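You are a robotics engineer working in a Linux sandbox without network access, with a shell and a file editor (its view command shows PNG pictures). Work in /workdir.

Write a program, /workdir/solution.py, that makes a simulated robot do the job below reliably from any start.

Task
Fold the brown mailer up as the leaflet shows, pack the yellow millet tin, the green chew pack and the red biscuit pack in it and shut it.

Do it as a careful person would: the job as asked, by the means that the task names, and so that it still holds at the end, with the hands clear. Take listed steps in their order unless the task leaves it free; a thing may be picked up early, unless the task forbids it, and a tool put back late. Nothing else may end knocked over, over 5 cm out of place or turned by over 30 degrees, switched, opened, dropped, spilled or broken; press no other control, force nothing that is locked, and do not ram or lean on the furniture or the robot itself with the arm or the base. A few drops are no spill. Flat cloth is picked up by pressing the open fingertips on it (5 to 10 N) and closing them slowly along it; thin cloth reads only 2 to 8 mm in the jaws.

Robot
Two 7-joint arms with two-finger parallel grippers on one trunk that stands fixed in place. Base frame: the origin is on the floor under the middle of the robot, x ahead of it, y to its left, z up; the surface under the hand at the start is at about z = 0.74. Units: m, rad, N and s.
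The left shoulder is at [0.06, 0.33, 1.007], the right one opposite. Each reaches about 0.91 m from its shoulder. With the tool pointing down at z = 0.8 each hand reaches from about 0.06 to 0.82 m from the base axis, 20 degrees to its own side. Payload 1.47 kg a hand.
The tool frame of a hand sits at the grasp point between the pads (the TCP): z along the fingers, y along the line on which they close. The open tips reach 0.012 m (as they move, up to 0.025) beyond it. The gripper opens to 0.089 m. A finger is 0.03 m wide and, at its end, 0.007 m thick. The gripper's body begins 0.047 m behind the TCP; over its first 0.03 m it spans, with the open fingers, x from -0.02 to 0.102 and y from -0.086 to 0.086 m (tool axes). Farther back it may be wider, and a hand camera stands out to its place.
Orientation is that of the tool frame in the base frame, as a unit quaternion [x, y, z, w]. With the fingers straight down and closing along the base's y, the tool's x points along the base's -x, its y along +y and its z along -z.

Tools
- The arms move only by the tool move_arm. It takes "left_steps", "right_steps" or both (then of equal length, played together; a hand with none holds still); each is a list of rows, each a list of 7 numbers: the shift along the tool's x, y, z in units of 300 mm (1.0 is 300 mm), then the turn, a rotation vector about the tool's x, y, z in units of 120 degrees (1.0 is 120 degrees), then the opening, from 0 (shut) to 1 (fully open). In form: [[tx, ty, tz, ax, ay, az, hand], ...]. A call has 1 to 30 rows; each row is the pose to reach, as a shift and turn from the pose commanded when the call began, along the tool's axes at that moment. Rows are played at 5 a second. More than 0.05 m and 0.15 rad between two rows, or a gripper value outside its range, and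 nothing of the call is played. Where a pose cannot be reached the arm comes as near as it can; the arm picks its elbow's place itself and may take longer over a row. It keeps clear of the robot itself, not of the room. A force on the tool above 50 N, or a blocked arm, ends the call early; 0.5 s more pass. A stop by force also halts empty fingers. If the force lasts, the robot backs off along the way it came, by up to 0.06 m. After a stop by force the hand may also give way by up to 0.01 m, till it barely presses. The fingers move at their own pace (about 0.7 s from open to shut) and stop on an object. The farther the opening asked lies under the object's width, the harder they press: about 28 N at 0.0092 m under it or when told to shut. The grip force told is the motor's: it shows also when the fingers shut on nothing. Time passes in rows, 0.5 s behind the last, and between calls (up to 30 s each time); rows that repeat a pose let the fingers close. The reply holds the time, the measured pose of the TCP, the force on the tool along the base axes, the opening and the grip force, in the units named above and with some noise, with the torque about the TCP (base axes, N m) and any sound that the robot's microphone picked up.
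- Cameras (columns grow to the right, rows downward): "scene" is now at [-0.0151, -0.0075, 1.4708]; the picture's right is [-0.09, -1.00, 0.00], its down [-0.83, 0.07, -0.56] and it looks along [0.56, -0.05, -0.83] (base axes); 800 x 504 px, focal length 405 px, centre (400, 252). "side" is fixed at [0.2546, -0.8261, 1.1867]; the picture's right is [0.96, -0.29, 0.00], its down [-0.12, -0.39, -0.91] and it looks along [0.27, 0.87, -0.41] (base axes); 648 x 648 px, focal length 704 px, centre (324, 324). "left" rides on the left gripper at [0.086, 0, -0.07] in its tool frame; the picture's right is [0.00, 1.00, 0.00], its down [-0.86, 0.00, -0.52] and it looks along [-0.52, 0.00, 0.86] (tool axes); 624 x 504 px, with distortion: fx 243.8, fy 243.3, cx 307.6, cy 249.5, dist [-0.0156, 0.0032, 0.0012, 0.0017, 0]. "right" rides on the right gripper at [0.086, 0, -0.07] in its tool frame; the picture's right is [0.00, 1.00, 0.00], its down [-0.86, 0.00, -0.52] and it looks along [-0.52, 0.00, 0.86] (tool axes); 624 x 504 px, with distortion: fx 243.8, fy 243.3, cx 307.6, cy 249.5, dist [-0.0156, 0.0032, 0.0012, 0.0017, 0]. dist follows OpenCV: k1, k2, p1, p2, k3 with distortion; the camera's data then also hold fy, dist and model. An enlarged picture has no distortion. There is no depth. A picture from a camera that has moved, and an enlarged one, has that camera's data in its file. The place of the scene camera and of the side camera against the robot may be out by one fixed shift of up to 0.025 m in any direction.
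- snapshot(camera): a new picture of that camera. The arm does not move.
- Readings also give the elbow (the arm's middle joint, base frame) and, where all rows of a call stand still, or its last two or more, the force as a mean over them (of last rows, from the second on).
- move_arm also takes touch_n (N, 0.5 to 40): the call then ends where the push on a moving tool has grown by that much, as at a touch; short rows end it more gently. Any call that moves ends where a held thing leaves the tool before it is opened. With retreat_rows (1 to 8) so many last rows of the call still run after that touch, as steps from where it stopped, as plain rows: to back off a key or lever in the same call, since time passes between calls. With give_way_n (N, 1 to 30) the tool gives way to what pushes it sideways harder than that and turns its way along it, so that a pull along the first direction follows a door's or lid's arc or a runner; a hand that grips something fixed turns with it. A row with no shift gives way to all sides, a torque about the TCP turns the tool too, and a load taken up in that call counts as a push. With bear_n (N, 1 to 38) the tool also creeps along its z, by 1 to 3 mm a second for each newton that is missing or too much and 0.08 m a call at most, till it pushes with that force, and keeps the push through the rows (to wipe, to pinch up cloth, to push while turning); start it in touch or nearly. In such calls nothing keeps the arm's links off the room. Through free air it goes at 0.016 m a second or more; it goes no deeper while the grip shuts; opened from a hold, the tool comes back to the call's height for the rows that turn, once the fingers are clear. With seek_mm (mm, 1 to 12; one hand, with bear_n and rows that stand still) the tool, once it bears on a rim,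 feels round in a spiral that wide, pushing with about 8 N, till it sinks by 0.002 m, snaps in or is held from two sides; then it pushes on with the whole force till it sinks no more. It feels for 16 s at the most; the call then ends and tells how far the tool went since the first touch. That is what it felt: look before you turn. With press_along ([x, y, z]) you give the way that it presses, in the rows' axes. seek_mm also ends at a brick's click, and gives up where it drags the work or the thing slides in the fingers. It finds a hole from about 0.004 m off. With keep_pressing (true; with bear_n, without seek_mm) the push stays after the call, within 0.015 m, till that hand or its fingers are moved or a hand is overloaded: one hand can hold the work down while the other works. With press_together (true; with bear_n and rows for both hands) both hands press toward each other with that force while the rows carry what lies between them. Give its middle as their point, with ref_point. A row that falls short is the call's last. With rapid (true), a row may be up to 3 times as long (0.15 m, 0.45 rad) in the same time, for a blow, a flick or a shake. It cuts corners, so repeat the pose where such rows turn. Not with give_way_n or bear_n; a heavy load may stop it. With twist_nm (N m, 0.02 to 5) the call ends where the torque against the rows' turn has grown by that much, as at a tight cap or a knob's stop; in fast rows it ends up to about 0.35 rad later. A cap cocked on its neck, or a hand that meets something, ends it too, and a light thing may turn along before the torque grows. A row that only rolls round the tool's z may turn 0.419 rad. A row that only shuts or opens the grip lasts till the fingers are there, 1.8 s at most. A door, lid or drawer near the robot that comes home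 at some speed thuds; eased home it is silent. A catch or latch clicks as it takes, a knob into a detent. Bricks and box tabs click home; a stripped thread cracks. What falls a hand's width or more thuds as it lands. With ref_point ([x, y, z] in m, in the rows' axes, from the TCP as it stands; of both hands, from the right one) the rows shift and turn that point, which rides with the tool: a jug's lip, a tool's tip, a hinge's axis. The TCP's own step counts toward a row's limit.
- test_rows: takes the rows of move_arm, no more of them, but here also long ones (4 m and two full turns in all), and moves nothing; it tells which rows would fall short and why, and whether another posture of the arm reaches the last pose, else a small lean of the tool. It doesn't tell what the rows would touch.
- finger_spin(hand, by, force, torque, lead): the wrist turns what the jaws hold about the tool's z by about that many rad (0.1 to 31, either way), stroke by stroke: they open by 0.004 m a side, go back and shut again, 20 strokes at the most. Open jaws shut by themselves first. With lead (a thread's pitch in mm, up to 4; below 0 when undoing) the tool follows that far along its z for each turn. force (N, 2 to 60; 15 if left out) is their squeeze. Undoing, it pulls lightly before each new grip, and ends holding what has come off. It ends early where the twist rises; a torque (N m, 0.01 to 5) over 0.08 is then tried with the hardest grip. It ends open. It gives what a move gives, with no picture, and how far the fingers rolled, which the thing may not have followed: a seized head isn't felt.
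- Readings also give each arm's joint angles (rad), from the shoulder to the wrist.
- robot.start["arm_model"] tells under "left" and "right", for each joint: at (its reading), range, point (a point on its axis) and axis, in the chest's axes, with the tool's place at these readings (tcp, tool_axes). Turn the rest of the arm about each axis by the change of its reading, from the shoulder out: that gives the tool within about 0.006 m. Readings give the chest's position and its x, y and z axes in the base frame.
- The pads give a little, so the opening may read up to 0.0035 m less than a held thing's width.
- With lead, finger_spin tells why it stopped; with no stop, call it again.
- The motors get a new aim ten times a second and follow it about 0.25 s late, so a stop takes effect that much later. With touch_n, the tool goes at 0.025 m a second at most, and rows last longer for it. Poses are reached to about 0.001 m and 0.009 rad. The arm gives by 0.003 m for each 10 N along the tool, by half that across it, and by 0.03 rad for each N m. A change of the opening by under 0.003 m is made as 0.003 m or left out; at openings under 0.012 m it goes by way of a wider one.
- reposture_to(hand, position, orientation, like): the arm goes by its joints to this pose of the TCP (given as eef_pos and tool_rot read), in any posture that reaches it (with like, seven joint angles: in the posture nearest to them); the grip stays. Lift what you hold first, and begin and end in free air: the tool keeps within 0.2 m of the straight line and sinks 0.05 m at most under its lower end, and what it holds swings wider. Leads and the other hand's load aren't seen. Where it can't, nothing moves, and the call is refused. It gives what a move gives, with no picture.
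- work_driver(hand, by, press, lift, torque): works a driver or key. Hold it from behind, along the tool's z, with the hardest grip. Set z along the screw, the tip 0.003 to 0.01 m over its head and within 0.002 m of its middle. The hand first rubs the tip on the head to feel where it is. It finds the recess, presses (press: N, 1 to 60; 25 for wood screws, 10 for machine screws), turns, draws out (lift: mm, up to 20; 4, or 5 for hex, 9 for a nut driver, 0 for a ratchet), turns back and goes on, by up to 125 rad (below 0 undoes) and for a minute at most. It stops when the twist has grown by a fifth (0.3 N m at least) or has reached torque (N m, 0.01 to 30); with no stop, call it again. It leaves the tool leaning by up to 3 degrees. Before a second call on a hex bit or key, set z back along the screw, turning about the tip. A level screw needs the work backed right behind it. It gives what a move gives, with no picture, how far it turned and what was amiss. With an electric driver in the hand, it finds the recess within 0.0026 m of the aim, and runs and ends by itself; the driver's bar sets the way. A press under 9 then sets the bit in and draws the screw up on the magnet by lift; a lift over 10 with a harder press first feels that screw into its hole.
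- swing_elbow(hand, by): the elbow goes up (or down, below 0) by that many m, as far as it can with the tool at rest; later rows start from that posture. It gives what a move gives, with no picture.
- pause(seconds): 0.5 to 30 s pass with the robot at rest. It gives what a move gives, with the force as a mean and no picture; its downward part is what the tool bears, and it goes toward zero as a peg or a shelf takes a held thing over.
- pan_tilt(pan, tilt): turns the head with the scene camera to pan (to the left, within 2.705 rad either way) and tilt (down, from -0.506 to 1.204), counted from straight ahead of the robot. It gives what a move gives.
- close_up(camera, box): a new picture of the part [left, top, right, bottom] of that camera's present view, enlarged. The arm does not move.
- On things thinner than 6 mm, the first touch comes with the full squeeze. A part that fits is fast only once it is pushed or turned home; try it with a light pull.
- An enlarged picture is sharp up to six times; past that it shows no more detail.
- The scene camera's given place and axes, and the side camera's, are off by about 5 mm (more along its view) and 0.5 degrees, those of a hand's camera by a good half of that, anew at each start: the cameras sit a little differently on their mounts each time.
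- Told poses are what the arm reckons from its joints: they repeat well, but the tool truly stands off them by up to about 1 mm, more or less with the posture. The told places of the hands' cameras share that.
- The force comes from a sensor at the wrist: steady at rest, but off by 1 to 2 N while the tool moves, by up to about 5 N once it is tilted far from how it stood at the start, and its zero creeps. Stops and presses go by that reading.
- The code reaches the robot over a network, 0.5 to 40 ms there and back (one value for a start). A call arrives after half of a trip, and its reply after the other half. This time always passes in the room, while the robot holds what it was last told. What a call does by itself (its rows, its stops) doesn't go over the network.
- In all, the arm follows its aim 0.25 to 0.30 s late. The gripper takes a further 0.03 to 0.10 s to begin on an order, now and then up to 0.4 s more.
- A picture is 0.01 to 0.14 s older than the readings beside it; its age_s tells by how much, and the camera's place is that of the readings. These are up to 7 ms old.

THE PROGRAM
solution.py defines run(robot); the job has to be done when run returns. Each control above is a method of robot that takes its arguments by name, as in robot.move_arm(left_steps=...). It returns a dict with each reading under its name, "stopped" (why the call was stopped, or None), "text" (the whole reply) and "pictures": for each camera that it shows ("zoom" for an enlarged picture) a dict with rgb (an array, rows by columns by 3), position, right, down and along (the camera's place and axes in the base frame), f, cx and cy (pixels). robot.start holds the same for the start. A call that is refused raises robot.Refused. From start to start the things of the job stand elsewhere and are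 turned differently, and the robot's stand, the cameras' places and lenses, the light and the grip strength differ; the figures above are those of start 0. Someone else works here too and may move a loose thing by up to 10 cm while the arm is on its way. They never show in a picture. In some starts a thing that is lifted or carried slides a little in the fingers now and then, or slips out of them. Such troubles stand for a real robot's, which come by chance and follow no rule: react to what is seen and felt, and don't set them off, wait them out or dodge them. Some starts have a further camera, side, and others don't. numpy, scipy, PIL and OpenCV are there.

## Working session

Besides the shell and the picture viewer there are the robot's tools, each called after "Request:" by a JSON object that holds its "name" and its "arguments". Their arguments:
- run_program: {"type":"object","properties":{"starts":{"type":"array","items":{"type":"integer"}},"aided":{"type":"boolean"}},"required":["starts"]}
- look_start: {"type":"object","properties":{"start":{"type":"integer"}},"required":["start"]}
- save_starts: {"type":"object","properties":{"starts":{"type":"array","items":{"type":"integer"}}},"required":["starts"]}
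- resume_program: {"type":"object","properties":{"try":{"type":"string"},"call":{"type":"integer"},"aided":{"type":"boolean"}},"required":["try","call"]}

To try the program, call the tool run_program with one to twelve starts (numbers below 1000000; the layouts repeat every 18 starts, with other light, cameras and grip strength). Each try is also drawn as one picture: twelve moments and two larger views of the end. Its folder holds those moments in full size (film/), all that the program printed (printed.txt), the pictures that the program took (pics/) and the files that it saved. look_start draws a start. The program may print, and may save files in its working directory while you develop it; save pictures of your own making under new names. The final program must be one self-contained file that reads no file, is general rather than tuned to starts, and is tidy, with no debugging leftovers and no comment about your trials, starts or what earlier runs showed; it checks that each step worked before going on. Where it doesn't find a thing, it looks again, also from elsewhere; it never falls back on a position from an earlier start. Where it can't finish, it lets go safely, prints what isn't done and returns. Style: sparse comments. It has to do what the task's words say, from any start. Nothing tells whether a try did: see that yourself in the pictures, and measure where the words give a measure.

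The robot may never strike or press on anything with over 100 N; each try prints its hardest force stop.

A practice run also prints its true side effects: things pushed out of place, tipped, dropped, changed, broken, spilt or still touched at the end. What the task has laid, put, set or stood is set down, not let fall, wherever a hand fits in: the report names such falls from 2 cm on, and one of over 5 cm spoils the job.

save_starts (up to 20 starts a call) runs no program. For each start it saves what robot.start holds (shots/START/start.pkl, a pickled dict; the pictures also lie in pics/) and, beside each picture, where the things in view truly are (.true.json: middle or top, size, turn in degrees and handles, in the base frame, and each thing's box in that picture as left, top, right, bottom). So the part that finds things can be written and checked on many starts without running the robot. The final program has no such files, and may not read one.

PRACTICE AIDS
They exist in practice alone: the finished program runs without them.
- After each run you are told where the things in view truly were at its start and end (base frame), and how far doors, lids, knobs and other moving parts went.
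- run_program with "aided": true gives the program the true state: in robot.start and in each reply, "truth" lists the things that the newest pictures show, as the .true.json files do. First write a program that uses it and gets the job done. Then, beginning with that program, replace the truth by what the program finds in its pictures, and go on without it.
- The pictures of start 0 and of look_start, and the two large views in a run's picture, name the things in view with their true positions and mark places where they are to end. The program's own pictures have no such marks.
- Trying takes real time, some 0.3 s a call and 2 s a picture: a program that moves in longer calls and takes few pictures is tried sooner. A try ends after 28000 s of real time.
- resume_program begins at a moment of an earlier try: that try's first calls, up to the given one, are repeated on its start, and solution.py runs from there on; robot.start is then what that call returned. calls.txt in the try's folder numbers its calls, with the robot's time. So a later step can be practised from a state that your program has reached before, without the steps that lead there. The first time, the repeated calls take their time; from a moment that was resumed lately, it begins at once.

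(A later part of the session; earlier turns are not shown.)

Request:
{"name": "run_program", "arguments": {"starts": [9,11,14,3,6,5], "aided": true}}

```text
start 9: the program ran to its end; ended at 279 s after 198 calls; force stops 0; side effects: none; picture: runs/052_start9/film.png
truly, at the start (base frame, m): brown mailer middle [0.621, -0.06, 0.741], turned 107.0 degrees; yellow millet tin middle [0.528, 0.264, 0.748], turned -130.0 degrees; brown mailer inside top [0.617, -0.062, 0.743], turned 107.0 degrees; green chew pack middle [0.514, -0.427, 0.748], turned -33.0 degrees; red biscuit pack middle [0.63, -0.379, 0.748], turned 61.0 degrees; brown mailer left lid wing middle [0.485, -0.22, 0.741], turned to 0.0 degrees (shut 90.0, open 0.0); brown mailer left back ear middle [0.573, -0.201, 0.741], turned to 0.0 degrees (shut 90.0, open 0.0); brown mailer lid middle [0.452, -0.113, 0.741], turned to -0.0 degrees (shut 90.0, open 0.0); brown mailer left inner wall middle [0.682, -0.255, 0.741], turned to 0.0 degrees (shut 90.0, open 0.0); brown mailer left wall top middle [0.671, -0.221, 0.741], turned to 0.0 degrees (shut 90.0, open 0.0); brown mailer left outer wall middle [0.66, -0.186, 0.741], turned to -0.0 degrees (shut 90.0, open 0.0); brown mailer tuck flap middle [0.371, -0.138, 0.741], turned to -0.0 degrees (shut 90.0, open 0.0); brown mailer back wall middle [0.536, -0.087, 0.741], turned to -0.0 degrees (shut 90.0, open 0.0); brown mailer right lid wing middle [0.418, -0.007, 0.741], turned to 0.0 degrees (shut 90.0, open 0.0); brown mailer right back ear middle [0.501, 0.028, 0.741], turned to 0.0 degrees (shut 90.0, open 0.0); brown mailer left front ear middle [0.741, -0.149, 0.741], turned to -0.0 degrees (shut 90.0, open 0.0)
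truly, at the end (base frame, m): brown mailer middle [0.429, 0.028, 0.742], turned -162.0 degrees; yellow millet tin middle [0.522, 0.36, 0.748], turned -130.0 degrees; brown mailer inside top [0.431, 0.025, 0.743], turned -162.0 degrees; green chew pack middle [0.514, -0.427, 0.748], turned -33.0 degrees; red biscuit pack middle [0.63, -0.379, 0.748], turned 61.0 degrees; brown mailer left front ear middle [0.516, 0.149, 0.742], turned to -0.0 degrees (shut 90.0, open 0.0); brown mailer right lid wing middle [0.378, -0.175, 0.742], turned to 0.0 degrees (shut 90.0, open 0.0); brown mailer left outer wall middle [0.554, 0.069, 0.742], turned to 0.0 degrees (shut 90.0, open 0.0); brown mailer right back ear middle [0.342, -0.093, 0.742], turned to 0.1 degrees (shut 90.0, open 0.0); brown mailer left wall top middle [0.589, 0.081, 0.742], turned to 0.3 degrees (shut 90.0, open 0.0); brown mailer lid middle [0.484, -0.14, 0.741], turned to -0.0 degrees (shut 90.0, open 0.0); brown mailer left inner wall middle [0.623, 0.092, 0.742], turned to -0.0 degrees (shut 90.0, open 0.0); brown mailer front wall middle [0.402, 0.113, 0.742], turned to 0.0 degrees (shut 90.0, open 0.0); brown mailer tuck flap middle [0.51, -0.22, 0.742], turned to 0.0 degrees (shut 90.0, open 0.0); brown mailer back wall middle [0.457, -0.057, 0.741], turned to 0.0 degrees (shut 90.0, open 0.0); brown mailer left back ear middle [0.571, -0.018, 0.742], turned to 0.1 degrees (shut 90.0, open 0.0)
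truly, parts that move: brown mailer left lid wing turns from 90 (shut) to 0 (open) degrees: 0 at the start, -0.1 to 0.1 on the way, 0.1 at the end; brown mailer left back ear turns from 90 (shut) to 0 (open) degrees: 0 at the start, 0 to 0.1 on the way, 0.1 at the end; brown mailer lid turns from 90 (shut) to 0 (open) degrees: -0 at the start, -0 to -0 on the way, -0 at the end; brown mailer left inner wall turns from 90 (shut) to 0 (open) degrees: 0 at the start, 0 to 0 on the way, -0 at the end; brown mailer left wall top turns from 90 (shut) to 0 (open) degrees: 0 at the start, 0 to 0.4 on the way, 0.3 at the end; brown mailer left outer wall turns from 90 (shut) to 0 (open) degrees: -0 at the start, -0 to -0 on the way, 0 at the end; brown mailer tuck flap turns from 90 (shut) to 0 (open) degrees: -0 at the start, -0.1 to 0.1 on the way, 0 at the end; brown mailer back wall turns from 90 (shut) to 0 (open) degrees: -0 at the start, -0 to -0 on the way, 0 at the end
FAILED the blank does not follow the fingers
#55 dragged ((-135, 0), (135, 0)) 18 by [-88.6  73.6] 0 d[-62.2 -42.2]/0.1  Fr[1.4 0.6 2.4] Fl[-0.2 -0.7  1. ]
#63 dragged ((-135, 0), (135, 0)) 18 by [-58.5  46.6] 0 d[-36.  -26.8]/0.3  Fr[1.3 0.  1.8]
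#72 dragged ((-135, 0), (135, 0)) 18 by [-35.8  26.1] 0 d[-9.6 -9.3]/0.1  Fr[-3.1 -1.6  6.8] Fl[-2.  -0.8  5.9]
#82 dragged ((-113, 182), (120, -87)) -3 by [-9.   5.6] 55 d[-46.1  17.7]/-50.9  Fr[-0.1  0.7  5.1]
#93 dragged ((-113, 182), (120, -87)) 1 by [-9.   5.1] 55 d[-40.5  11.7]/-41.3  Fr[0.4 1.1 4.9] Fl[0.1 0.6 1.1]
#100 dragged ((-113, 182), (120, -87)) 15 by [-9.5  3.7] 55 d[-44.5  19.3]/-49.4  Fr[-0.9  1.5  4.4] Fl[-0.3 -0.1  1.2]
#109 dragged ((-113, 182), (120, -87)) 20 by [-8.9  2.7] 55 d[-43.5  19.1]/-49.2  Fr[-0.2  0.7  1.4] Fl[ 0.3 -0.2  1.1]
#120 dragged ((0, 262), (0, -92)) -14 by [-8.8  2.5] 55 d[-3.2 -3. ]/-42.8  Fl[1.1 0.3 2.2]
#129 dragged ((0, 262), (0, -92)) -2 by [31.7 -8.2] 55 d[ 32.4 -12.8]/-41.9  Fl[-3.  -0.2  6.8]
#138 dragged ((0, 262), (0, -92)) 12 by [69.6  6.4] 55 d[ 45.8 -19. ]/-44.8  Fl[0.5 0.1 2.4]
#147 dragged ((0, 262), (0, -92)) 22 by [82.2 24.3] 55 d[ 32.7 -25.6]/-54.7  Fr[ 0.7 -1.4  4.4] Fl[ 0.4 -1.7  5.4]
#158 dragged ((0, 262), (0, -92)) 23 by [81.  24.8] 55 d[ 29.7 -24.2]/-53.5  Fr[ 0.  -0.5  3.6] Fl[ 0.1 -1.2  1.9]
#167 dragged ((0, 262), (0, -92)) 24 by [76.6 23.9] 55 d[ 20.2 -22.8]/-45.9  Fr[ 0.1 -0.8  3.9] Fl[ 1.  -2.5  6.9]
#176 dragged ((113, 182), (-120, -87)) -7 by [62.3 19.1] 55 d[  6.6 -24. ]/-50.4  Fr[-0.1 -0.   4.6] Fl[-0.2 -0.7  1.3]
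#187 dragged ((113, 182), (-120, -87)) -3 by [56.5 17.1] 55 d[ -1.1 -21.2]/-48.4  Fr[ 0.9 -0.9  4.2] Fl[-0.1 -0.8  1.4]
#196 dragged ((113, 182), (-120, -87)) 4 by [47.7 14.8] 55 d[ -9.4 -20.1]/-54.5  Fr[0.4 1.1 3.5] Fl[ 0.  -0.7  4.3]
calls 198

start 11: the program ran to its end; ended at 162 s after 113 calls; force stops 0; side effects: none; picture: runs/052_start11/film.png
truly, at the start (base frame, m): brown mailer middle [0.44, 0.008, 0.741], turned -55.0 degrees; yellow millet tin middle [0.463, 0.267, 0.748], turned 148.0 degrees; brown mailer inside top [0.443, 0.01, 0.743], turned -55.0 degrees; green chew pack middle [0.627, -0.217, 0.748], turned 3.0 degrees; red biscuit pack middle [0.607, -0.368, 0.748], turned -84.0 degrees; brown mailer left back ear middle [0.444, 0.156, 0.741], turned to 0.0 degrees (shut 90.0, open 0.0); brown mailer left outer wall middle [0.365, 0.116, 0.741], turned to -0.0 degrees (shut 90.0, open 0.0); brown mailer left wall top middle [0.345, 0.146, 0.741], turned to 0.0 degrees (shut 90.0, open 0.0); brown mailer left lid wing middle [0.523, 0.2, 0.741], turned to 0.0 degrees (shut 90.0, open 0.0); brown mailer left inner wall middle [0.324, 0.175, 0.741], turned to 0.0 degrees (shut 90.0, open 0.0); brown mailer back wall middle [0.514, 0.058, 0.741], turned to -0.0 degrees (shut 90.0, open 0.0); brown mailer right inner wall middle [0.555, -0.16, 0.741], turned to 0.0 degrees (shut 90.0, open 0.0); brown mailer lid middle [0.586, 0.108, 0.741], turned to -0.0 degrees (shut 90.0, open 0.0); brown mailer left front ear middle [0.299, 0.057, 0.741], turned to -0.0 degrees (shut 90.0, open 0.0); brown mailer right wall top middle [0.535, -0.131, 0.741], turned to 0.0 degrees (shut 90.0, open 0.0); brown mailer right front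 ear middle [0.435, -0.141, 0.741], turned to -0.0 degrees (shut 90.0, open 0.0)
truly, at the end (base frame, m): brown mailer middle [0.356, -0.002, 0.741], turned -88.0 degrees; yellow millet tin middle [0.453, 0.361, 0.748], turned 148.0 degrees; brown mailer inside top [0.36, -0.002, 0.743], turned -88.0 degrees; green chew pack middle [0.48, -0.339, 0.748], turned 3.0 degrees; red biscuit pack middle [0.607, -0.368, 0.748], turned -84.0 degrees; brown mailer left outer wall middle [0.352, 0.13, 0.741], turned to -0.0 degrees (shut 90.0, open 0.0); brown mailer right outer wall middle [0.36, -0.133, 0.741], turned to -0.0 degrees (shut 90.0, open 0.0); brown mailer left wall top middle [0.351, 0.166, 0.742], turned to 0.4 degrees (shut 90.0, open 0.0); brown mailer right wall top middle [0.361, -0.17, 0.742], turned to 0.3 degrees (shut 90.0, open 0.0); brown mailer left inner wall middle [0.35, 0.202, 0.742], turned to -0.0 degrees (shut 90.0, open 0.0); brown mailer right inner wall middle [0.362, -0.205, 0.742], turned to -0.0 degrees (shut 90.0, open 0.0); brown mailer right front ear middle [0.271, -0.125, 0.742], turned to 0.0 degrees (shut 90.0, open 0.0); brown mailer left front ear middle [0.264, 0.115, 0.742], turned to 0.0 degrees (shut 90.0, open 0.0); brown mailer left back ear middle [0.44, 0.121, 0.742], turned to 0.1 degrees (shut 90.0, open 0.0); brown mailer right back ear middle [0.448, -0.119, 0.742], turned to 0.0 degrees (shut 90.0, open 0.0); brown mailer front wall middle [0.267, -0.005, 0.742], turned to 0.1 degrees (shut 90.0, open 0.0)
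truly, parts that move: brown mailer left back ear turns from 90 (shut) to 0 (open) degrees: 0 at the start, 0 to 0.1 on the way, 0.1 at the end; brown mailer left outer wall turns from 90 (shut) to 0 (open) degrees: -0 at the start, -0 to -0 on the way, -0 at the end; brown mailer left wall top turns from 90 (shut) to 0 (open) degrees: 0 at the start, 0 to 0.4 on the way, 0.4 at the end; brown mailer left lid wing turns from 90 (shut) to 0 (open) degrees: 0 at the start, -0.1 to 0 on the way, -0 at the end; brown mailer left inner wall turns from 90 (shut) to 0 (open) degrees: 0 at the start, 0 to 0 on the way, -0 at the end; brown mailer back wall turns from 90 (shut) to 0 (open) degrees: -0 at the start, -0 to -0 on the way, -0 at the end; brown mailer right inner wall turns from 90 (shut) to 0 (open) degrees: 0 at the start, 0 to 0 on the way, -0 at the end; brown mailer lid turns from 90 (shut) to 0 (open) degrees: -0 at the start, -0 to -0 on the way, 0 at the end
#78 dragged ((120, -87), (-113, 182)) -15 by [-79.8 -34.6] 0 d[ 6.6 16.9]/0.4  Fr[0.8 2.2 7.3] Fl[0.5 3.5 6.8]
#86 dragged ((135, 0), (-135, 0)) 18 by [-16.3  -5.3] -35 d[ 8.3 15.5]/16.2  Fr[0.6 0.5 1.8] Fl[-1.9  0.3  3.3]
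#96 dragged ((135, 0), (-135, 0)) 8 by [-14.2  -5.8] -16 d[3.  7.7]/6.1  Fr[0.7 3.3 5.3] Fl[ 0.4 -3.2  6.5]
#102 dragged ((135, 0), (-135, 0)) 3 by [-7.8 -3.1] -6 d[2.  4.1]/2.9  Fr[1.2 2.4 4.2] Fl[-0.4 -3.3  7.1]
#111 dragged ((135, 0), (-135, 0)) 2 by [-4.7 -1.7] -3 d[2.1 2.8]/1.8  Fr[-0.1  3.   4.7] Fl[ 1.3 -2.6  8.7]
calls 113

start 14: the program ran to its end; ended at 224 s after 159 calls; force stops 0; side effects: none; picture: runs/052_start14/film.png
truly, at the start (base frame, m): brown mailer middle [0.541, 0.049, 0.741], turned -20.0 degrees; yellow millet tin middle [0.503, 0.408, 0.748], turned 16.0 degrees; brown mailer inside top [0.542, 0.053, 0.743], turned -20.0 degrees; green chew pack middle [0.591, -0.259, 0.748], turned 139.0 degrees; red biscuit pack middle [0.686, -0.194, 0.748], turned 99.0 degrees; brown mailer left back ear middle [0.458, 0.173, 0.741], turned to 0.0 degrees (shut 90.0, open 0.0); brown mailer left outer wall middle [0.417, 0.093, 0.741], turned to -0.0 degrees (shut 90.0, open 0.0); brown mailer left wall top middle [0.383, 0.106, 0.741], turned to 0.0 degrees (shut 90.0, open 0.0); brown mailer left inner wall middle [0.349, 0.118, 0.741], turned to 0.0 degrees (shut 90.0, open 0.0); brown mailer left lid wing middle [0.496, 0.254, 0.741], turned to 0.0 degrees (shut 90.0, open 0.0); brown mailer back wall middle [0.571, 0.134, 0.741], turned to -0.0 degrees (shut 90.0, open 0.0); brown mailer left front ear middle [0.398, 0.007, 0.741], turned to -0.0 degrees (shut 90.0, open 0.0); brown mailer lid middle [0.601, 0.216, 0.741], turned to -0.0 degrees (shut 90.0, open 0.0); brown mailer front wall middle [0.511, -0.035, 0.741], turned to 0.0 degrees (shut 90.0, open 0.0); brown mailer tuck flap middle [0.629,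 0.296, 0.741], turned to -0.0 degrees (shut 90.0, open 0.0); brown mailer right back ear middle [0.684, 0.092, 0.741], turned to 0.0 degrees (shut 90.0, open 0.0)
truly, at the end (base frame, m): brown mailer middle [0.406, 0.001, 0.742], turned -88.0 degrees; yellow millet tin middle [0.503, 0.408, 0.748], turned 16.0 degrees; brown mailer inside top [0.41, 0.001, 0.743], turned -88.0 degrees; green chew pack middle [0.602, -0.341, 0.748], turned 139.0 degrees; red biscuit pack middle [0.48, -0.337, 0.748], turned 99.0 degrees; brown mailer right outer wall middle [0.412, -0.13, 0.742], turned to 0.0 degrees (shut 90.0, open 0.0); brown mailer left outer wall middle [0.401, 0.132, 0.741], turned to -0.0 degrees (shut 90.0, open 0.0); brown mailer right wall top middle [0.413, -0.167, 0.742], turned to 0.3 degrees (shut 90.0, open 0.0); brown mailer left wall top middle [0.399, 0.169, 0.742], turned to 0.4 degrees (shut 90.0, open 0.0); brown mailer right inner wall middle [0.415, -0.202, 0.742], turned to -0.0 degrees (shut 90.0, open 0.0); brown mailer left inner wall middle [0.398, 0.204, 0.742], turned to -0.0 degrees (shut 90.0, open 0.0); brown mailer right front ear middle [0.323, -0.123, 0.742], turned to 0.0 degrees (shut 90.0, open 0.0); brown mailer left front ear middle [0.313, 0.117, 0.742], turned to 0.1 degrees (shut 90.0, open 0.0); brown mailer left back ear middle [0.489, 0.125, 0.742], turned to 0.1 degrees (shut 90.0, open 0.0); brown mailer right back ear middle [0.499, -0.115, 0.742], turned to 0.1 degrees (shut 90.0, open 0.0); brown mailer front wall middle [0.317, -0.003, 0.742], turned to 0.0 degrees (shut 90.0, open 0.0)
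truly, parts that move: brown mailer left back ear turns from 90 (shut) to 0 (open) degrees: 0 at the start, 0 to 0.1 on the way, 0.1 at the end; brown mailer left outer wall turns from 90 (shut) to 0 (open) degrees: -0 at the start, -0 to -0 on the way, -0 at the end; brown mailer left wall top turns from 90 (shut) to 0 (open) degrees: 0 at the start, 0 to 0.5 on the way, 0.4 at the end; brown mailer left inner wall turns from 90 (shut) to 0 (open) degrees: 0 at the start, 0 to 0 on the way, -0 at the end; brown mailer left lid wing turns from 90 (shut) to 0 (open) degrees: 0 at the start, 0 to 0.1 on the way, -0 at the end; brown mailer back wall turns from 90 (shut) to 0 (open) degrees: -0 at the start, -0 to -0 on the way, -0 at the end; brown mailer left front ear turns from 90 (shut) to 0 (open) degrees: -0 at the start, -0 to 0.1 on the way, 0.1 at the end; brown mailer lid turns from 90 (shut) to 0 (open) degrees: -0 at the start, -0 to -0 on the way, 0 at the end
#70 dragged ((0, -92), (0, 262)) -20 by [-66.9 -90.2] 0 d[ 27.7 100.1]/0.2
#79 dragged ((0, -92), (0, 262)) -20 by [-61.8 -82.5] 0 d[20.3 68.3]/0.5  Fl[-0.1 -0.9  1.8]
#88 dragged ((0, -92), (0, 262)) -20 by [-43.6 -55.3] 0 d[16.2 53.1]/0.1  Fr[ 1.3 -0.2  1.2] Fl[ 0.7 -0.8  1.3]
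#96 dragged ((0, -92), (0, 262)) -20 by [-35.  -42.2] 0 d[ 9.8 29.4]/0.3  Fr[-2.  -3.9  8.3] Fl[ 0.1 -0.7  1.8]
#105 dragged ((120, -87), (-113, 182)) -6 by [-20.5 -22. ] -55 d[17.4 37.9]/46.8  Fr[0.1 0.1 0.9] Fl[-0.2  0.1  4.7]
#112 dragged ((120, -87), (-113, 182)) -14 by [-19.4 -18.9] -55 d[17.  34.7]/46.9  Fr[-0.2 -0.4  1.1] Fl[-1.3  1.   1.7]
#121 dragged ((120, -87), (-113, 182)) -22 by [-19.7 -16.2] -54 d[16.6 31. ]/43.7  Fr[ 0.1 -0.6  1.4] Fl[0.2 0.1 1.3]
#130 dragged ((135, 0), (-135, 0)) 22 by [-62.9 -12.2] -43 d[ 3.3 32.9]/17.8  Fr[ 0.3 -0.3  1.3] Fl[-1.3  0.8  2.7]
#140 dragged ((135, 0), (-135, 0)) 9 by [-31.2  -9. ] -17 d[-0.4 15.9]/8.2  Fr[0.  2.9 5.7] Fl[ 1.4 -3.2  8.1]
#150 dragged ((135, 0), (-135, 0)) 4 by [-16.1  -5.5] -8 d[-0.6  8.3]/4.9  Fr[0.7 3.2 6. ] Fl[ 0.2 -2.7  7.6]
#157 dragged ((135, 0), (-135, 0)) 2 by [-8.1 -2.5] -4 d[-1.4  4.1]/2.9  Fr[0.  3.7 5.7] Fl[-1.3 -2.7  7.6]
calls 159

start 3: the program ran to its end; ended at 185 s after 146 calls; force stops 0; side effects: none; picture: runs/052_start3/film.png
truly, at the start (base frame, m): brown mailer middle [0.443, 0.041, 0.741], turned -84.0 degrees; yellow millet tin middle [0.595, 0.308, 0.748], turned -132.0 degrees; brown mailer inside top [0.447, 0.041, 0.743], turned -84.0 degrees; green chew pack middle [0.476, -0.309, 0.748], turned 0.0 degrees; red biscuit pack middle [0.684, -0.163, 0.748], turned -49.0 degrees; brown mailer left outer wall middle [0.429, 0.171, 0.741], turned to -0.0 degrees (shut 90.0, open 0.0); brown mailer left wall top middle [0.425, 0.207, 0.741], turned to 0.0 degrees (shut 90.0, open 0.0); brown mailer left back ear middle [0.517, 0.17, 0.741], turned to 0.0 degrees (shut 90.0, open 0.0); brown mailer left inner wall middle [0.421, 0.243, 0.741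], turned to 0.0 degrees (shut 90.0, open 0.0); brown mailer left front ear middle [0.342, 0.15, 0.741], turned to -0.0 degrees (shut 90.0, open 0.0); brown mailer right inner wall middle [0.465, -0.162, 0.741], turned to 0.0 degrees (shut 90.0, open 0.0); brown mailer back wall middle [0.532, 0.05, 0.741], turned to -0.0 degrees (shut 90.0, open 0.0); brown mailer right wall top middle [0.461, -0.126, 0.741], turned to 0.0 degrees (shut 90.0, open 0.0); brown mailer front wall middle [0.354, 0.031, 0.741], turned to -0.0 degrees (shut 90.0, open 0.0); brown mailer left lid wing middle [0.607, 0.171, 0.741], turned to 0.0 degrees (shut 90.0, open 0.0); brown mailer right outer wall middle [0.457, -0.09, 0.741], turned to -0.0 degrees (shut 90.0, open 0.0)
truly, at the end (base frame, m): brown mailer middle [0.452, -0.011, 0.742], turned -89.0 degrees; yellow millet tin middle [0.585, 0.399, 0.748], turned -131.0 degrees; brown mailer inside top [0.456, -0.011, 0.743], turned -89.0 degrees; green chew pack middle [0.468, -0.341, 0.748], turned 1.0 degrees; red biscuit pack middle [0.668, -0.341, 0.748], turned -49.0 degrees; brown mailer left outer wall middle [0.45, 0.12, 0.741], turned to -0.0 degrees (shut 90.0, open 0.0); brown mailer right outer wall middle [0.453, -0.143, 0.741], turned to -0.0 degrees (shut 90.0, open 0.0); brown mailer right wall top middle [0.454, -0.179, 0.742], turned to 0.4 degrees (shut 90.0, open 0.0); brown mailer left wall top middle [0.449, 0.157, 0.742], turned to 0.5 degrees (shut 90.0, open 0.0); brown mailer right inner wall middle [0.454, -0.215, 0.742], turned to -0.0 degrees (shut 90.0, open 0.0); brown mailer left inner wall middle [0.449, 0.193, 0.742], turned to -0.0 degrees (shut 90.0, open 0.0); brown mailer left front ear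 middle [0.362, 0.108, 0.742], turned to 0.0 degrees (shut 90.0, open 0.0); brown mailer right front ear middle [0.365, -0.132, 0.742], turned to 0.0 degrees (shut 90.0, open 0.0); brown mailer left back ear middle [0.538, 0.11, 0.742], turned to 0.0 degrees (shut 90.0, open 0.0); brown mailer right back ear middle [0.541, -0.13, 0.742], turned to 0.0 degrees (shut 90.0, open 0.0); brown mailer front wall middle [0.362, -0.012, 0.742], turned to 0.0 degrees (shut 90.0, open 0.0)
truly, parts that move: brown mailer left outer wall turns from 90 (shut) to 0 (open) degrees: -0 at the start, -0 to -0 on the way, -0 at the end; brown mailer left wall top turns from 90 (shut) to 0 (open) degrees: 0 at the start, 0 to 0.5 on the way, 0.5 at the end; brown mailer left back ear turns from 90 (shut) to 0 (open) degrees: 0 at the start, 0 to 0 on the way, 0 at the end; brown mailer left inner wall turns from 90 (shut) to 0 (open) degrees: 0 at the start, 0 to 0 on the way, -0 at the end; brown mailer left front ear turns from 90 (shut) to 0 (open) degrees: -0 at the start, -0 to -0 on the way, 0 at the end; brown mailer right inner wall turns from 90 (shut) to 0 (open) degrees: 0 at the start, 0 to 0 on the way, -0 at the end; brown mailer back wall turns from 90 (shut) to 0 (open) degrees: -0 at the start, -0 to -0 on the way, -0 at the end; brown mailer right wall top turns from 90 (shut) to 0 (open) degrees: 0 at the start, 0 to 0.4 on the way, 0.4 at the end
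#101 dragged ((135, 0), (-135, 0)) 3 by [  8.8 -64.6] -6 d[-52.6  -5.7]/5.6  Fr[-0.3 -0.2  1.3] Fl[ 0.7 -0.6  2.1]
#110 dragged ((135, 0), (-135, 0)) 3 by [  7.2 -56.7] -5 d[-43.1  -4. ]/4.7  Fr[ 0.7 -0.9  1.9] Fl[ 0.6 -0.8  2.4]
#119 dragged ((135, 0), (-135, 0)) 2 by [  4.6 -46.5] -4 d[-37.2  -2. ]/4.1  Fr[ 0.5 -0.9  1.5] Fl[ 0.9 -0.7  2.6]
#127 dragged ((135, 0), (-135, 0)) 2 by [  3.1 -39.6] -4 d[-27.3   0.3]/2.6  Fr[-0.1 -0.3  1.5] Fl[-0.2 -0.2  2. ]
#135 dragged ((135, 0), (-135, 0)) 1 by [  0.5 -28.8] -3 d[-23.8   1.1]/2.4  Fr[-0.3 -0.8  1.7] Fl[ 0.3 -0.3  1.6]
#144 dragged ((135, 0), (-135, 0)) 1 by [  0.3 -25.1] -2 d[-7.9  1.3]/0.9  Fl[ 0.8 -0.   1.1]
calls 146

start 6: the program ran to its end; ended at 123 s after 84 calls; force stops 0; side effects: none; picture: runs/052_start6/film.png
truly, at the start (base frame, m): brown mailer middle [0.512, -0.15, 0.741], turned -119.0 degrees; yellow millet tin middle [0.728, 0.05, 0.748], turned -129.0 degrees; brown mailer inside top [0.516, -0.152, 0.743], turned -119.0 degrees; green chew pack middle [0.38, -0.453, 0.748], turned 158.0 degrees; red biscuit pack middle [0.556, -0.489, 0.748], turned 130.0 degrees; brown mailer right inner wall middle [0.415, -0.329, 0.741], turned to 0.0 degrees (shut 90.0, open 0.0); brown mailer right wall top middle [0.432, -0.297, 0.741], turned to -0.0 degrees (shut 90.0, open 0.0); brown mailer right back ear middle [0.532, -0.298, 0.742], turned to -0.0 degrees (shut 90.0, open 0.0); brown mailer right outer wall middle [0.449, -0.265, 0.741], turned to -0.0 degrees (shut 90.0, open 0.0); brown mailer right lid wing middle [0.615, -0.333, 0.742], turned to 0.0 degrees (shut 90.0, open 0.0); brown mailer left front ear middle [0.493, -0.002, 0.741], turned to -0.0 degrees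 (shut 90.0, open 0.0); brown mailer right front ear middle [0.377, -0.213, 0.741], turned to -0.0 degrees (shut 90.0, open 0.0); brown mailer front wall middle [0.434, -0.107, 0.741], turned to 0.0 degrees (shut 90.0, open 0.0); brown mailer back wall middle [0.591, -0.193, 0.742], turned to 0.0 degrees (shut 90.0, open 0.0); brown mailer left outer wall middle [0.575, -0.035, 0.741], turned to -0.0 degrees (shut 90.0, open 0.0); brown mailer lid middle [0.668, -0.235, 0.742], turned to -0.0 degrees (shut 90.0, open 0.0)
truly, at the end (base frame, m): brown mailer middle [0.405, -0.002, 0.742], turned -91.0 degrees; yellow millet tin middle [0.658, 0.341, 0.748], turned -129.0 degrees; brown mailer inside top [0.409, -0.002, 0.743], turned -91.0 degrees; green chew pack middle [0.38, -0.453, 0.748], turned 158.0 degrees; red biscuit pack middle [0.556, -0.489, 0.748], turned 130.0 degrees; brown mailer right outer wall middle [0.404, -0.134, 0.742], turned to 0.0 degrees (shut 90.0, open 0.0); brown mailer left outer wall middle [0.407, 0.129, 0.741], turned to -0.0 degrees (shut 90.0, open 0.0); brown mailer left wall top middle [0.407, 0.166, 0.742], turned to 0.4 degrees (shut 90.0, open 0.0); brown mailer right wall top middle [0.403, -0.17, 0.742], turned to 0.5 degrees (shut 90.0, open 0.0); brown mailer left inner wall middle [0.407, 0.201, 0.742], turned to -0.0 degrees (shut 90.0, open 0.0); brown mailer right inner wall middle [0.403, -0.206, 0.742], turned to -0.0 degrees (shut 90.0, open 0.0); brown mailer left front ear middle [0.318, 0.119, 0.742], turned to 0.0 degrees (shut 90.0, open 0.0); brown mailer right front ear middle [0.316, -0.121, 0.742], turned to 0.0 degrees (shut 90.0, open 0.0); brown mailer right back ear middle [0.492, -0.123, 0.742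], turned to 0.0 degrees (shut 90.0, open 0.0); brown mailer left back ear middle [0.495, 0.117, 0.742], turned to 0.0 degrees (shut 90.0, open 0.0); brown mailer front wall middle [0.316, -0.001, 0.742], turned to 0.0 degrees (shut 90.0, open 0.0)
truly, parts that move: brown mailer right inner wall turns from 90 (shut) to 0 (open) degrees: 0 at the start, 0 to 0 on the way, -0 at the end; brown mailer right wall top turns from 90 (shut) to 0 (open) degrees: -0 at the start, -0 to 0.5 on the way, 0.5 at the end; brown mailer right back ear turns from 90 (shut) to 0 (open) degrees: -0 at the start, -0 to -0 on the way, 0 at the end; brown mailer right outer wall turns from 90 (shut) to 0 (open) degrees: -0 at the start, -0 to -0 on the way, 0 at the end; brown mailer right lid wing turns from 90 (shut) to 0 (open) degrees: 0 at the start, 0 to 0 on the way, 0 at the end; brown mailer left front ear turns from 90 (shut) to 0 (open) degrees: -0 at the start, -0 to -0 on the way, 0 at the end; brown mailer right front ear turns from 90 (shut) to 0 (open) degrees: -0 at the start, -0 to -0 on the way, 0 at the end; brown mailer front wall turns from 90 (shut) to 0 (open) degrees: 0 at the start, 0 to 0.1 on the way, 0 at the end
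#54 dragged ((135, 0), (-135, 0)) -14 by [-104.7  171.5] 29 d[63.3 55.6]/-14.4  Fr[-0.6 -1.   5.2]
#65 dragged ((135, 0), (-135, 0)) -7 by [-53.4  74.6] 14 d[22.  24.2]/-6.1  Fr[-0.5  0.   1.7] Fl[ 1.2 -0.1  1.4]
#75 dragged ((135, 0), (-135, 0)) -3 by [-23.8  25.7] 6 d[5.7 7.8]/-1.7  Fr[3.2 1.2 7.7] Fl[0.4 2.2 6.1]
#82 dragged ((135, 0), (-135, 0)) -1 by [-6.   5.2] 2 d[2.9 3.8]/-0.6  Fr[2.8 0.1 7. ] Fl[1.2 1.5 3.8]
calls 84

start 5: the program ran to its end; ended at 131 s after 89 calls; force stops 0; side effects: none; picture: runs/052_start5/film.png
truly, at the start (base frame, m): brown mailer middle [0.557, -0.012, 0.741], turned -50.0 degrees; yellow millet tin middle [0.484, 0.37, 0.748], turned 56.0 degrees; brown mailer inside top [0.56, -0.009, 0.743], turned -50.0 degrees; green chew pack middle [0.596, -0.335, 0.748], turned 160.0 degrees; red biscuit pack middle [0.744, -0.271, 0.748], turned 94.0 degrees; brown mailer left wall top middle [0.449, 0.116, 0.741], turned to -0.0 degrees (shut 90.0, open 0.0); brown mailer left outer wall middle [0.472, 0.089, 0.741], turned to -0.0 degrees (shut 90.0, open 0.0); brown mailer left inner wall middle [0.426, 0.144, 0.741], turned to 0.0 degrees (shut 90.0, open 0.0); brown mailer left front ear middle [0.412, 0.023, 0.741], turned to -0.0 degrees (shut 90.0, open 0.0); brown mailer left back ear middle [0.547, 0.137, 0.741], turned to 0.0 degrees (shut 90.0, open 0.0); brown mailer front wall middle [0.489, -0.07, 0.741], turned to 0.0 degrees (shut 90.0, open 0.0); brown mailer left lid wing middle [0.621, 0.188, 0.741], turned to 0.0 degrees (shut 90.0, open 0.0); brown mailer right front ear middle [0.567, -0.161, 0.741], turned to -0.0 degrees (shut 90.0, open 0.0); brown mailer back wall middle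 [0.626, 0.046, 0.741], turned to -0.0 degrees (shut 90.0, open 0.0); brown mailer lid middle [0.693, 0.102, 0.741], turned to -0.0 degrees (shut 90.0, open 0.0); brown mailer right outer wall middle [0.642, -0.112, 0.741], turned to -0.0 degrees (shut 90.0, open 0.0)
truly, at the end (base frame, m): brown mailer middle [0.482, -0.038, 0.742], turned -88.0 degrees; yellow millet tin middle [0.484, 0.37, 0.748], turned 56.0 degrees; brown mailer inside top [0.486, -0.038, 0.743], turned -88.0 degrees; green chew pack middle [0.596, -0.335, 0.748], turned 160.0 degrees; red biscuit pack middle [0.677, -0.42, 0.748], turned 95.0 degrees; brown mailer left outer wall middle [0.478, 0.094, 0.742], turned to -0.0 degrees (shut 90.0, open 0.0); brown mailer right outer wall middle [0.486, -0.169, 0.742], turned to 0.0 degrees (shut 90.0, open 0.0); brown mailer left wall top middle [0.476, 0.13, 0.742], turned to 0.3 degrees (shut 90.0, open 0.0); brown mailer right wall top middle [0.487, -0.206, 0.742], turned to 0.3 degrees (shut 90.0, open 0.0); brown mailer left inner wall middle [0.475, 0.166, 0.742], turned to -0.0 degrees (shut 90.0, open 0.0); brown mailer right inner wall middle [0.489, -0.241, 0.742], turned to -0.0 degrees (shut 90.0, open 0.0); brown mailer right front ear middle [0.398, -0.161, 0.742], turned to 0.0 degrees (shut 90.0, open 0.0); brown mailer left front ear middle [0.39, 0.079, 0.742], turned to 0.0 degrees (shut 90.0, open 0.0); brown mailer left back ear middle [0.566, 0.085, 0.742], turned to 0.0 degrees (shut 90.0, open 0.0); brown mailer right back ear middle [0.574, -0.155, 0.742], turned to 0.0 degrees (shut 90.0, open 0.0); brown mailer front wall middle [0.393, -0.041, 0.742], turned to 0.0 degrees (shut 90.0, open 0.0)
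truly, parts that move: brown mailer left wall top turns from 90 (shut) to 0 (open) degrees: -0 at the start, -0 to 0.3 on the way, 0.3 at the end; brown mailer left outer wall turns from 90 (shut) to 0 (open) degrees: -0 at the start, -0 to -0 on the way, -0 at the end; brown mailer left inner wall turns from 90 (shut) to 0 (open) degrees: 0 at the start, 0 to 0 on the way, -0 at the end; brown mailer left front ear turns from 90 (shut) to 0 (open) degrees: -0 at the start, -0 to -0 on the way, 0 at the end; brown mailer left back ear turns from 90 (shut) to 0 (open) degrees: 0 at the start, 0 to 0 on the way, 0 at the end; brown mailer front wall turns from 90 (shut) to 0 (open) degrees: 0 at the start, 0 to 0 on the way, 0 at the end; brown mailer left lid wing turns from 90 (shut) to 0 (open) degrees: 0 at the start, 0 to 0 on the way, 0 at the end; brown mailer right front ear turns from 90 (shut) to 0 (open) degrees: -0 at the start, -0 to -0 on the way, 0 at the end
#52 dragged ((135, 0), (-135, 0)) 20 by [-69.8 -54.1] -40 d[-7.8 44.6]/18.7  Fr[0.1 3.1 6. ] Fl[-0.8 -2.3  8.5]
#61 dragged ((135, 0), (-135, 0)) 9 by [-39.7 -21.4] -18 d[-2.9 26.8]/10.6  Fr[1.4 3.4 7. ] Fl[-0.1 -1.5  7.3]
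#71 dragged ((135, 0), (-135, 0)) 5 by [-22.8 -10.5] -10 d[-0.9 16.5]/5.6  Fr[-0.2  3.1  5. ] Fl[-0.3 -1.4  7.1]
#80 dragged ((135, 0), (-135, 0)) 3 by [-13.3  -4.7] -5 d[-0.8 10.6]/3.2  Fr[0.6 2.7 4.6] Fl[-0.4 -1.7  6.9]
#87 dragged ((135, 0), (-135, 0)) 2 by [-7.4 -2.3] -3 d[-0.8  7.3]/2.0  Fr[1.2 2.7 4.1] Fl[ 0.2 -0.9  5.4]
calls 89
```

```bash
cd /workdir; for s in 3 5; do sed -n '/line/,$p' runs/052_start$s/log.txt | grep -v look | cut -c1-200 | head -24; done; grep -h dragged -A2 runs/049*/log.txt runs/050_start{6,15}/log.txt | grep -v look | cut -c1-130
```

```text
  >>#44 stopped in row 5 (right hand): the force on the tool changed by as much as was asked; the commanded pose now lies on the row's line, as far along as the tool got
#44 put dz=-0.5 w=33.6 d[0.2 1.5]/0.3 
#47 find v8 green chew pack [ 466.4 -344.4    0.8] err[-1.6 -3.4]
#48 find v9 red biscuit pack [ 683.9 -164.6  131.3] err[-0.1 -1.6]
#49 find v10 yellow millet tin [592.3 308.    0. ] err[-2.7  0. ]
#50 find v11 yellow millet tin [592.3 308.    0. ] err[-2.7  0. ]
#51 find v12 yellow millet tin [592.4 308.1   0. ] err[-2.6  0.1]
#57 find v13 yellow millet tin [598.  315.9   0. ] err[3.  7.9]
#60 took yellow millet tin w=50.4 grip=18.5 d[0.1 1.5]/0.3 
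  >>#64 stopped in row 6 (left hand): the force on the tool changed by as much as was asked; the commanded pose now lies on the row's line, as far along as the tool got
#64 put dz=-2.8 w=50.4 d[0.1 1.5]/0.3 
#67 find v14 green chew pack [ 465.9 -344.1    1. ] err[-2.1 -3.1]
#68 find v15 red biscuit pack [ 683.8 -164.6  131. ] err[-0.2 -1.6]
#69 find v16 yellow millet tin [582.8 399.2   0. ] err[-2.2  0.2]
#70 find v17 red biscuit pack [ 683.9 -164.5  131.4] err[-0.1 -1.5]
#71 find v18 red biscuit pack [ 684.  -164.5  131.3] err[-0.  -1.5]
#77 find v19 red biscuit pack [ 684.  -162.   131.2] err[-0.  1.]
#80 took red biscuit pack w=40.7 grip=8.0 d[0.1 1.5]/0.3 
  >>#84 stopped in row 5 (right hand): the force on the tool changed by as much as was asked; the commanded pose now lies on the row's line, as far along as the tool got
#84 put dz=-1.4 w=40.7 d[0.1 1.5]/0.3 
#87 find v20 green chew pack [ 466.3 -344.2    0.4] err[-1.7 -3.2]
#88 find v21 red biscuit pack [ 668.  -343.8  130.9] err[-0.  -2.8]
#89 find v22 yellow millet tin [582.5 399.4   0. ] err[-2.5  0.4]
#89 line [  8.8 -64.6] -6.1 d[0.1 1.5]/0.3 
  >>#36 stopped in row 6 (right hand): the force on the tool changed by as much as was asked; the commanded pose now lies on the row's line, as far along as the tool got
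#36 put dz=-2.2 w=58.9 d[-0.3  2.5]/0.1 
#39 find v6 green chew pack [ 593.7 -337.8  159.7] err[-2.3 -2.8]
#40 find v7 red biscuit pack [ 674.5 -422.7   94.3] err[-2.5 -2.7]
#41 find v8 yellow millet tin [480.2 369.1   0. ] err[-3.8 -0.9]
#41 line [-69.8 -54.1] -40.2 d[-0.3  2.5]/0.1 
#52 dragged ((135, 0), (-135, 0)) 20 by [-69.8 -54.1] -40 d[-7.8 44.6]/18.7  Fr[0.1 3.1 6. ] Fl[-0.8 -2.3  8.5]
#54 line [-39.7 -21.4] -18.3 d[0.4 2.2]/0.1  Fr[ 0.3 -0.9 -0.2]
#61 dragged ((135, 0), (-135, 0)) 9 by [-39.7 -21.4] -18 d[-2.9 26.8]/10.6  Fr[1.4 3.4 7. ] Fl[-0.1 -1.5  7.3]
#63 line [-22.8 -10.5] -10.2 d[0.1 2.1]/0.0 
#71 dragged ((135, 0), (-135, 0)) 5 by [-22.8 -10.5] -10 d[-0.9 16.5]/5.6  Fr[-0.2  3.1  5. ] Fl[-0.3 -1.4  7.1]
#73 line [-13.3  -4.7] -5.4 d[-0.2  1.8]/0.0 
#80 dragged ((135, 0), (-135, 0)) 3 by [-13.3  -4.7] -5 d[-0.8 10.6]/3.2  Fr[0.6 2.7 4.6] Fl[-0.4 -1.7  6.9]
#82 line [-7.4 -2.3] -3.3 d[-1.   2.1]/-0.1 
#87 dragged ((135, 0), (-135, 0)) 2 by [-7.4 -2.3] -3 d[-0.8  7.3]/2.0  Fr[1.2 2.7 4.1] Fl[ 0.2 -0.9  5.4]
#89 line [-5.  -1.1] -2.0 d[-1.2  1.9]/-0.2 
#76 dragged d[ 42.4 -69.9]/8.6  Fr[-1.3  2.   5.2] Fl[-2.5  2.1  8. ]
#78 line [-17.4  -6.8] 3.5 d[-0.7  0.2]/0.1 
#84 dragged d[  7.  -11.4]/2.6  Fr[-0.9  1.2  5.9] Fl[-1.7  2.6  5.5]
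#86 line [-3.8 -1.6] 1.0 d[-0.3  0.6]/0.0 
--
#71 dragged d[-39.5 -72.9]/4.4  Fr[1.7 2.4 6.1] Fl[0.3 2.2 5.4]
#73 line [-16.1  11.8] 1.6 d[-1.4 -0.5]/0.0 
#80 dragged d[ -8.3 -11.9]/1.3  Fr[2.2 1.5 6. ] Fl[1.  2.4 5.8]
#82 line [-3.9  2. ] 0.5 d[-0.3 -0.7]/0.0 
--
#96 dragged d[ -67.2 -125.2]/26.0  Fr[3.6 3.1 8.4] Fl[0.6 2.2 7.7]
#98 line [-30.9  30.4] 2.3 d[0.7 1.3]/-0.1 
#105 dragged d[-20.8 -23.3]/2.0  Fr[2.1 2.8 6.7] Fl[0.1 2.  5.5]
#107 line [-5.7  5.4] 0.2 d[1.1 1. ]/-0.2 
#114 dragged d[-2.3 -2.5]/0.2  Fr[2.4 2.1 5.8] Fl[0.8 2.2 5.1]
#116 line [-1.3  1.2] -0.2 d[0.9 0.8]/-0.1 
--
#51 dragged d[-58.  -43.8]/-6.6  Fr[2.7 2.7 8.3] Fl[2.4 0.6 5.2]
#53 line [-16.1  14.3] -3.2 d[0.3 0.8]/-0.2 
#58 dragged d[-12.3  -9.8]/-2.3  Fr[1.7 2.3 6.1] Fl[1.9 1.5 5.5]
#60 line [-4.7  3.9] -1.1 d[-0.1  0.3]/-0.5 
```

```bash
cd /workdir && for s in 3 14; do grep -B2 dragged runs/052_start$s/log.txt | grep -v "look\|line" | cut -c1-150 | head -24; done; grep -n "move_arm" runs/052_start3/calls.txt | sed -n '60,75p' | cut -c1-250
```

```text
#101 dragged ((135, 0), (-135, 0)) 3 by [  8.8 -64.6] -6 d[-52.6  -5.7]/5.6  Fr[-0.3 -0.2  1.3] Fl[ 0.7 -0.6  2.1]
--
#110 dragged ((135, 0), (-135, 0)) 3 by [  7.2 -56.7] -5 d[-43.1  -4. ]/4.7  Fr[ 0.7 -0.9  1.9] Fl[ 0.6 -0.8  2.4]
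--
#119 dragged ((135, 0), (-135, 0)) 2 by [  4.6 -46.5] -4 d[-37.2  -2. ]/4.1  Fr[ 0.5 -0.9  1.5] Fl[ 0.9 -0.7  2.6]
--
#127 dragged ((135, 0), (-135, 0)) 2 by [  3.1 -39.6] -4 d[-27.3   0.3]/2.6  Fr[-0.1 -0.3  1.5] Fl[-0.2 -0.2  2. ]
--
#135 dragged ((135, 0), (-135, 0)) 1 by [  0.5 -28.8] -3 d[-23.8   1.1]/2.4  Fr[-0.3 -0.8  1.7] Fl[ 0.3 -0.3  1.6]
--
#144 dragged ((135, 0), (-135, 0)) 1 by [  0.3 -25.1] -2 d[-7.9  1.3]/0.9  Fl[ 0.8 -0.   1.1]
#70 dragged ((0, -92), (0, 262)) -20 by [-66.9 -90.2] 0 d[ 27.7 100.1]/0.2 
--
#79 dragged ((0, -92), (0, 262)) -20 by [-61.8 -82.5] 0 d[20.3 68.3]/0.5  Fl[-0.1 -0.9  1.8]
--
#88 dragged ((0, -92), (0, 262)) -20 by [-43.6 -55.3] 0 d[16.2 53.1]/0.1  Fr[ 1.3 -0.2  1.2] Fl[ 0.7 -0.8  1.3]
--
#96 dragged ((0, -92), (0, 262)) -20 by [-35.  -42.2] 0 d[ 9.8 29.4]/0.3  Fr[-2.  -3.9  8.3] Fl[ 0.1 -0.7  1.8]
--
#105 dragged ((120, -87), (-113, 182)) -6 by [-20.5 -22. ] -55 d[17.4 37.9]/46.8  Fr[0.1 0.1 0.9] Fl[-0.2  0.1  4.7]
--
#112 dragged ((120, -87), (-113, 182)) -14 by [-19.4 -18.9] -55 d[17.  34.7]/46.9  Fr[-0.2 -0.4  1.1] Fl[-1.3  1.   1.7]
--
#121 dragged ((120, -87), (-113, 182)) -22 by [-19.7 -16.2] -54 d[16.6 31. ]/43.7  Fr[ 0.1 -0.6  1.4] Fl[0.2 0.1 1.3]
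--
#130 dragged ((135, 0), (-135, 0)) 22 by [-62.9 -12.2] -43 d[ 3.3 32.9]/17.8  Fr[ 0.3 -0.3  1.3] Fl[-1.3  0.8  2.7]
#140 dragged ((135, 0), (-135, 0)) 9 by [-31.2  -9. ] -17 d[-0.4 15.9]/8.2  Fr[0.  2.9 5.7] Fl[ 1.4 -3.2  8.1]
#150 dragged ((135, 0), (-135, 0)) 4 by [-16.1  -5.5] -8 d[-0.6  8.3]/4.9  Fr[0.7 3.2 6. ] Fl[ 0.2 -2.7  7.6]
#157 dragged ((135, 0), (-135, 0)) 2 by [-8.1 -2.5] -4 d[-1.4  4.1]/2.9  Fr[0.  3.7 5.7] Fl[-1.3 -2.7  7.6]
101:101 134.9 s move_arm
102:102 136.4 s move_arm
104:104 138.1 s move_arm
105:105 139.5 s move_arm
106:106 140.5 s move_arm
107:107 141.5 s move_arm
108:108 142.4 s move_arm
109:109 143.4 s move_arm
110:110 145.1 s move_arm
111:111 146.7 s move_arm
113:113 148.3 s move_arm
114:114 149.7 s move_arm
115:115 150.7 s move_arm
116:116 151.7 s move_arm
117:117 152.7 s move_arm
118:118 153.7 s move_arm
```

```bash
cd /workdir && for s in 3 14 9 6 11; do echo == $s; grep -B1 dragged runs/052_start$s/log.txt | grep -v "^--" | grep -v "^#[0-9]* line" | sed 's/the force on.*//; s/ d\[.*//' | tr '\n' ' ' | sed 's/>>/\n/g' | cut -c1-200; echo; done
```

```text
== 3
  
#101 stopped in row 3 (left hand):  #101 dragged ((135, 0), (-135, 0)) 3 by [  8.8 -64.6] -6   
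#110 stopped in row 4 (left hand):  #110 dragged ((135, 0), (-135, 0)) 3 by [  7.2 -56.7] -5   
#119 stopped in row 4 (left hand):  #119 dragged ((135, 0), (-135, 0)) 2 by [  4.6 -46.5] -4   
#127 stopped in row 4 (left hand):  #127 dragged ((135, 0), (-135, 0)) 2 by [  3.1 -39.6] -4   
#135 stopped in row 4 (left hand):  #135 dragged ((135, 0), (-135, 0)) 1 by [  0.5 -28.8] -3   
#144 stopped in row 8 (left hand):  #144 dragged ((135, 0), (-135, 0)) 1 by [  0.3 -25.1] -2 

== 14
  
#70 stopped in row 4 (right hand):  #70 dragged ((0, -92), (0, 262)) -20 by [-66.9 -90.2] 0   
#79 stopped in row 8 (right hand):  #79 dragged ((0, -92), (0, 262)) -20 by [-61.8 -82.5] 0   
#88 stopped in row 4 (left hand):  #88 dragged ((0, -92), (0, 262)) -20 by [-43.6 -55.3] 0   
#96 stopped in row 6 (right hand):  #96 dragged ((0, -92), (0, 262)) -20 by [-35.  -42.2] 0   
#105 stopped in row 5 (left hand):  #105 dragged ((120, -87), (-113, 182)) -6 by [-20.5 -22. ] -55   
#112 stopped in row 5 (left hand):  #112 dragged ((120, -87), (-113, 182)) -14 by [-19.4 -18.9] -55   
#121 stopped in row 6 (left hand):  #121 dragged ((120, -87), (-113, 182)) -22 by [-19.7 -16.2] -54   
#130 stopped in row 18 (right hand):  #130 dragged ((135, 0), (-135, 0)) 22 by [-62.9 -12.2] -43 #140 dragged ((135, 0), (-135, 0)) 9 by [-31.2  -9. ] -17 #150 dragged ((135, 0), (-135, 0)) 4 by [-16.

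== 9
  
#55 stopped in row 8 (right hand):  #55 dragged ((-135, 0), (135, 0)) 18 by [-88.6  73.6] 0   
#63 stopped in row 9 (right hand):  #63 dragged ((-135, 0), (135, 0)) 18 by [-58.5  46.6] 0 #72 dragged ((-135, 0), (135, 0)) 18 by [-35.8  26.1] 0   
#82 stopped in row 4 (right hand):  #82 dragged ((-113, 182), (120, -87)) -3 by [-9.   5.6] 55   
#93 stopped in row 7 (right hand):  #93 dragged ((-113, 182), (120, -87)) 1 by [-9.   5.1] 55   
#100 stopped in row 4 (right hand):  #100 dragged ((-113, 182), (120, -87)) 15 by [-9.5  3.7] 55   
#109 stopped in row 5 (right hand):  #109 dragged ((-113, 182), (120, -87)) 20 by [-8.9  2.7] 55   
#120 stopped in row 15 (left hand):  #120 dragged ((0, 262), (0, -92)) -14 by [-8.8  2.5] 55 #129 dragged ((0, 262), (0, -92)) -2 by [31.7 -8.2] 55   
#138 stopped in row 26 (left hand):  #138 dragged ((0, 262), (0, -92)) 12 by [69.6  6.4] 55   
#147 stopped in row 3 (right hand):  #147 dragged ((0, 262), (0, -92)) 22 by [82.2 24.3] 55   
#158 stopped in row 4 (right hand):  #158 dragged ((0, 262), (0, -92)) 23 by [81.  24.8] 55   
#167 stopped in row 10 (right hand):  #167 dragged ((0, 262), (0, -92)) 24 by [76.6 23.9] 55   
#176 stopped in row 5 (right hand):  #176 dragged ((113, 182), (-120, -87)) -7 by [62.3 19.1] 55   
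#187 stopped in row 6 (right hand):  #187 dragged ((113, 182), (-120, -87)) -3 by [56.5 17.1] 55   
#196 stopped in row 2 (right hand):  #196 dragged ((113, 182), (-120, -87)) 4 by [47.7 14.8] 55 

== 6
  
#54 stopped in row 19 (right hand):  #54 dragged ((135, 0), (-135, 0)) -14 by [-104.7  171.5] 29   
#65 stopped in row 12 (right hand):  #65 dragged ((135, 0), (-135, 0)) -7 by [-53.4  74.6] 14 #75 dragged ((135, 0), (-135, 0)) -3 by [-23.8  25.7] 6 #82 dragged ((135, 0), (-135, 0)) -1 by [-6.   5.2

== 11
#78 dragged ((120, -87), (-113, 182)) -15 by [-79.8 -34.6] 0   
#86 stopped in row 12 (left hand):  #86 dragged ((135, 0), (-135, 0)) 18 by [-16.3  -5.3] -35 #96 dragged ((135, 0), (-135, 0)) 8 by [-14.2  -5.8] -16 #102 dragged ((135, 0), (-135, 0)) 3 by [-7.8 -3.
```

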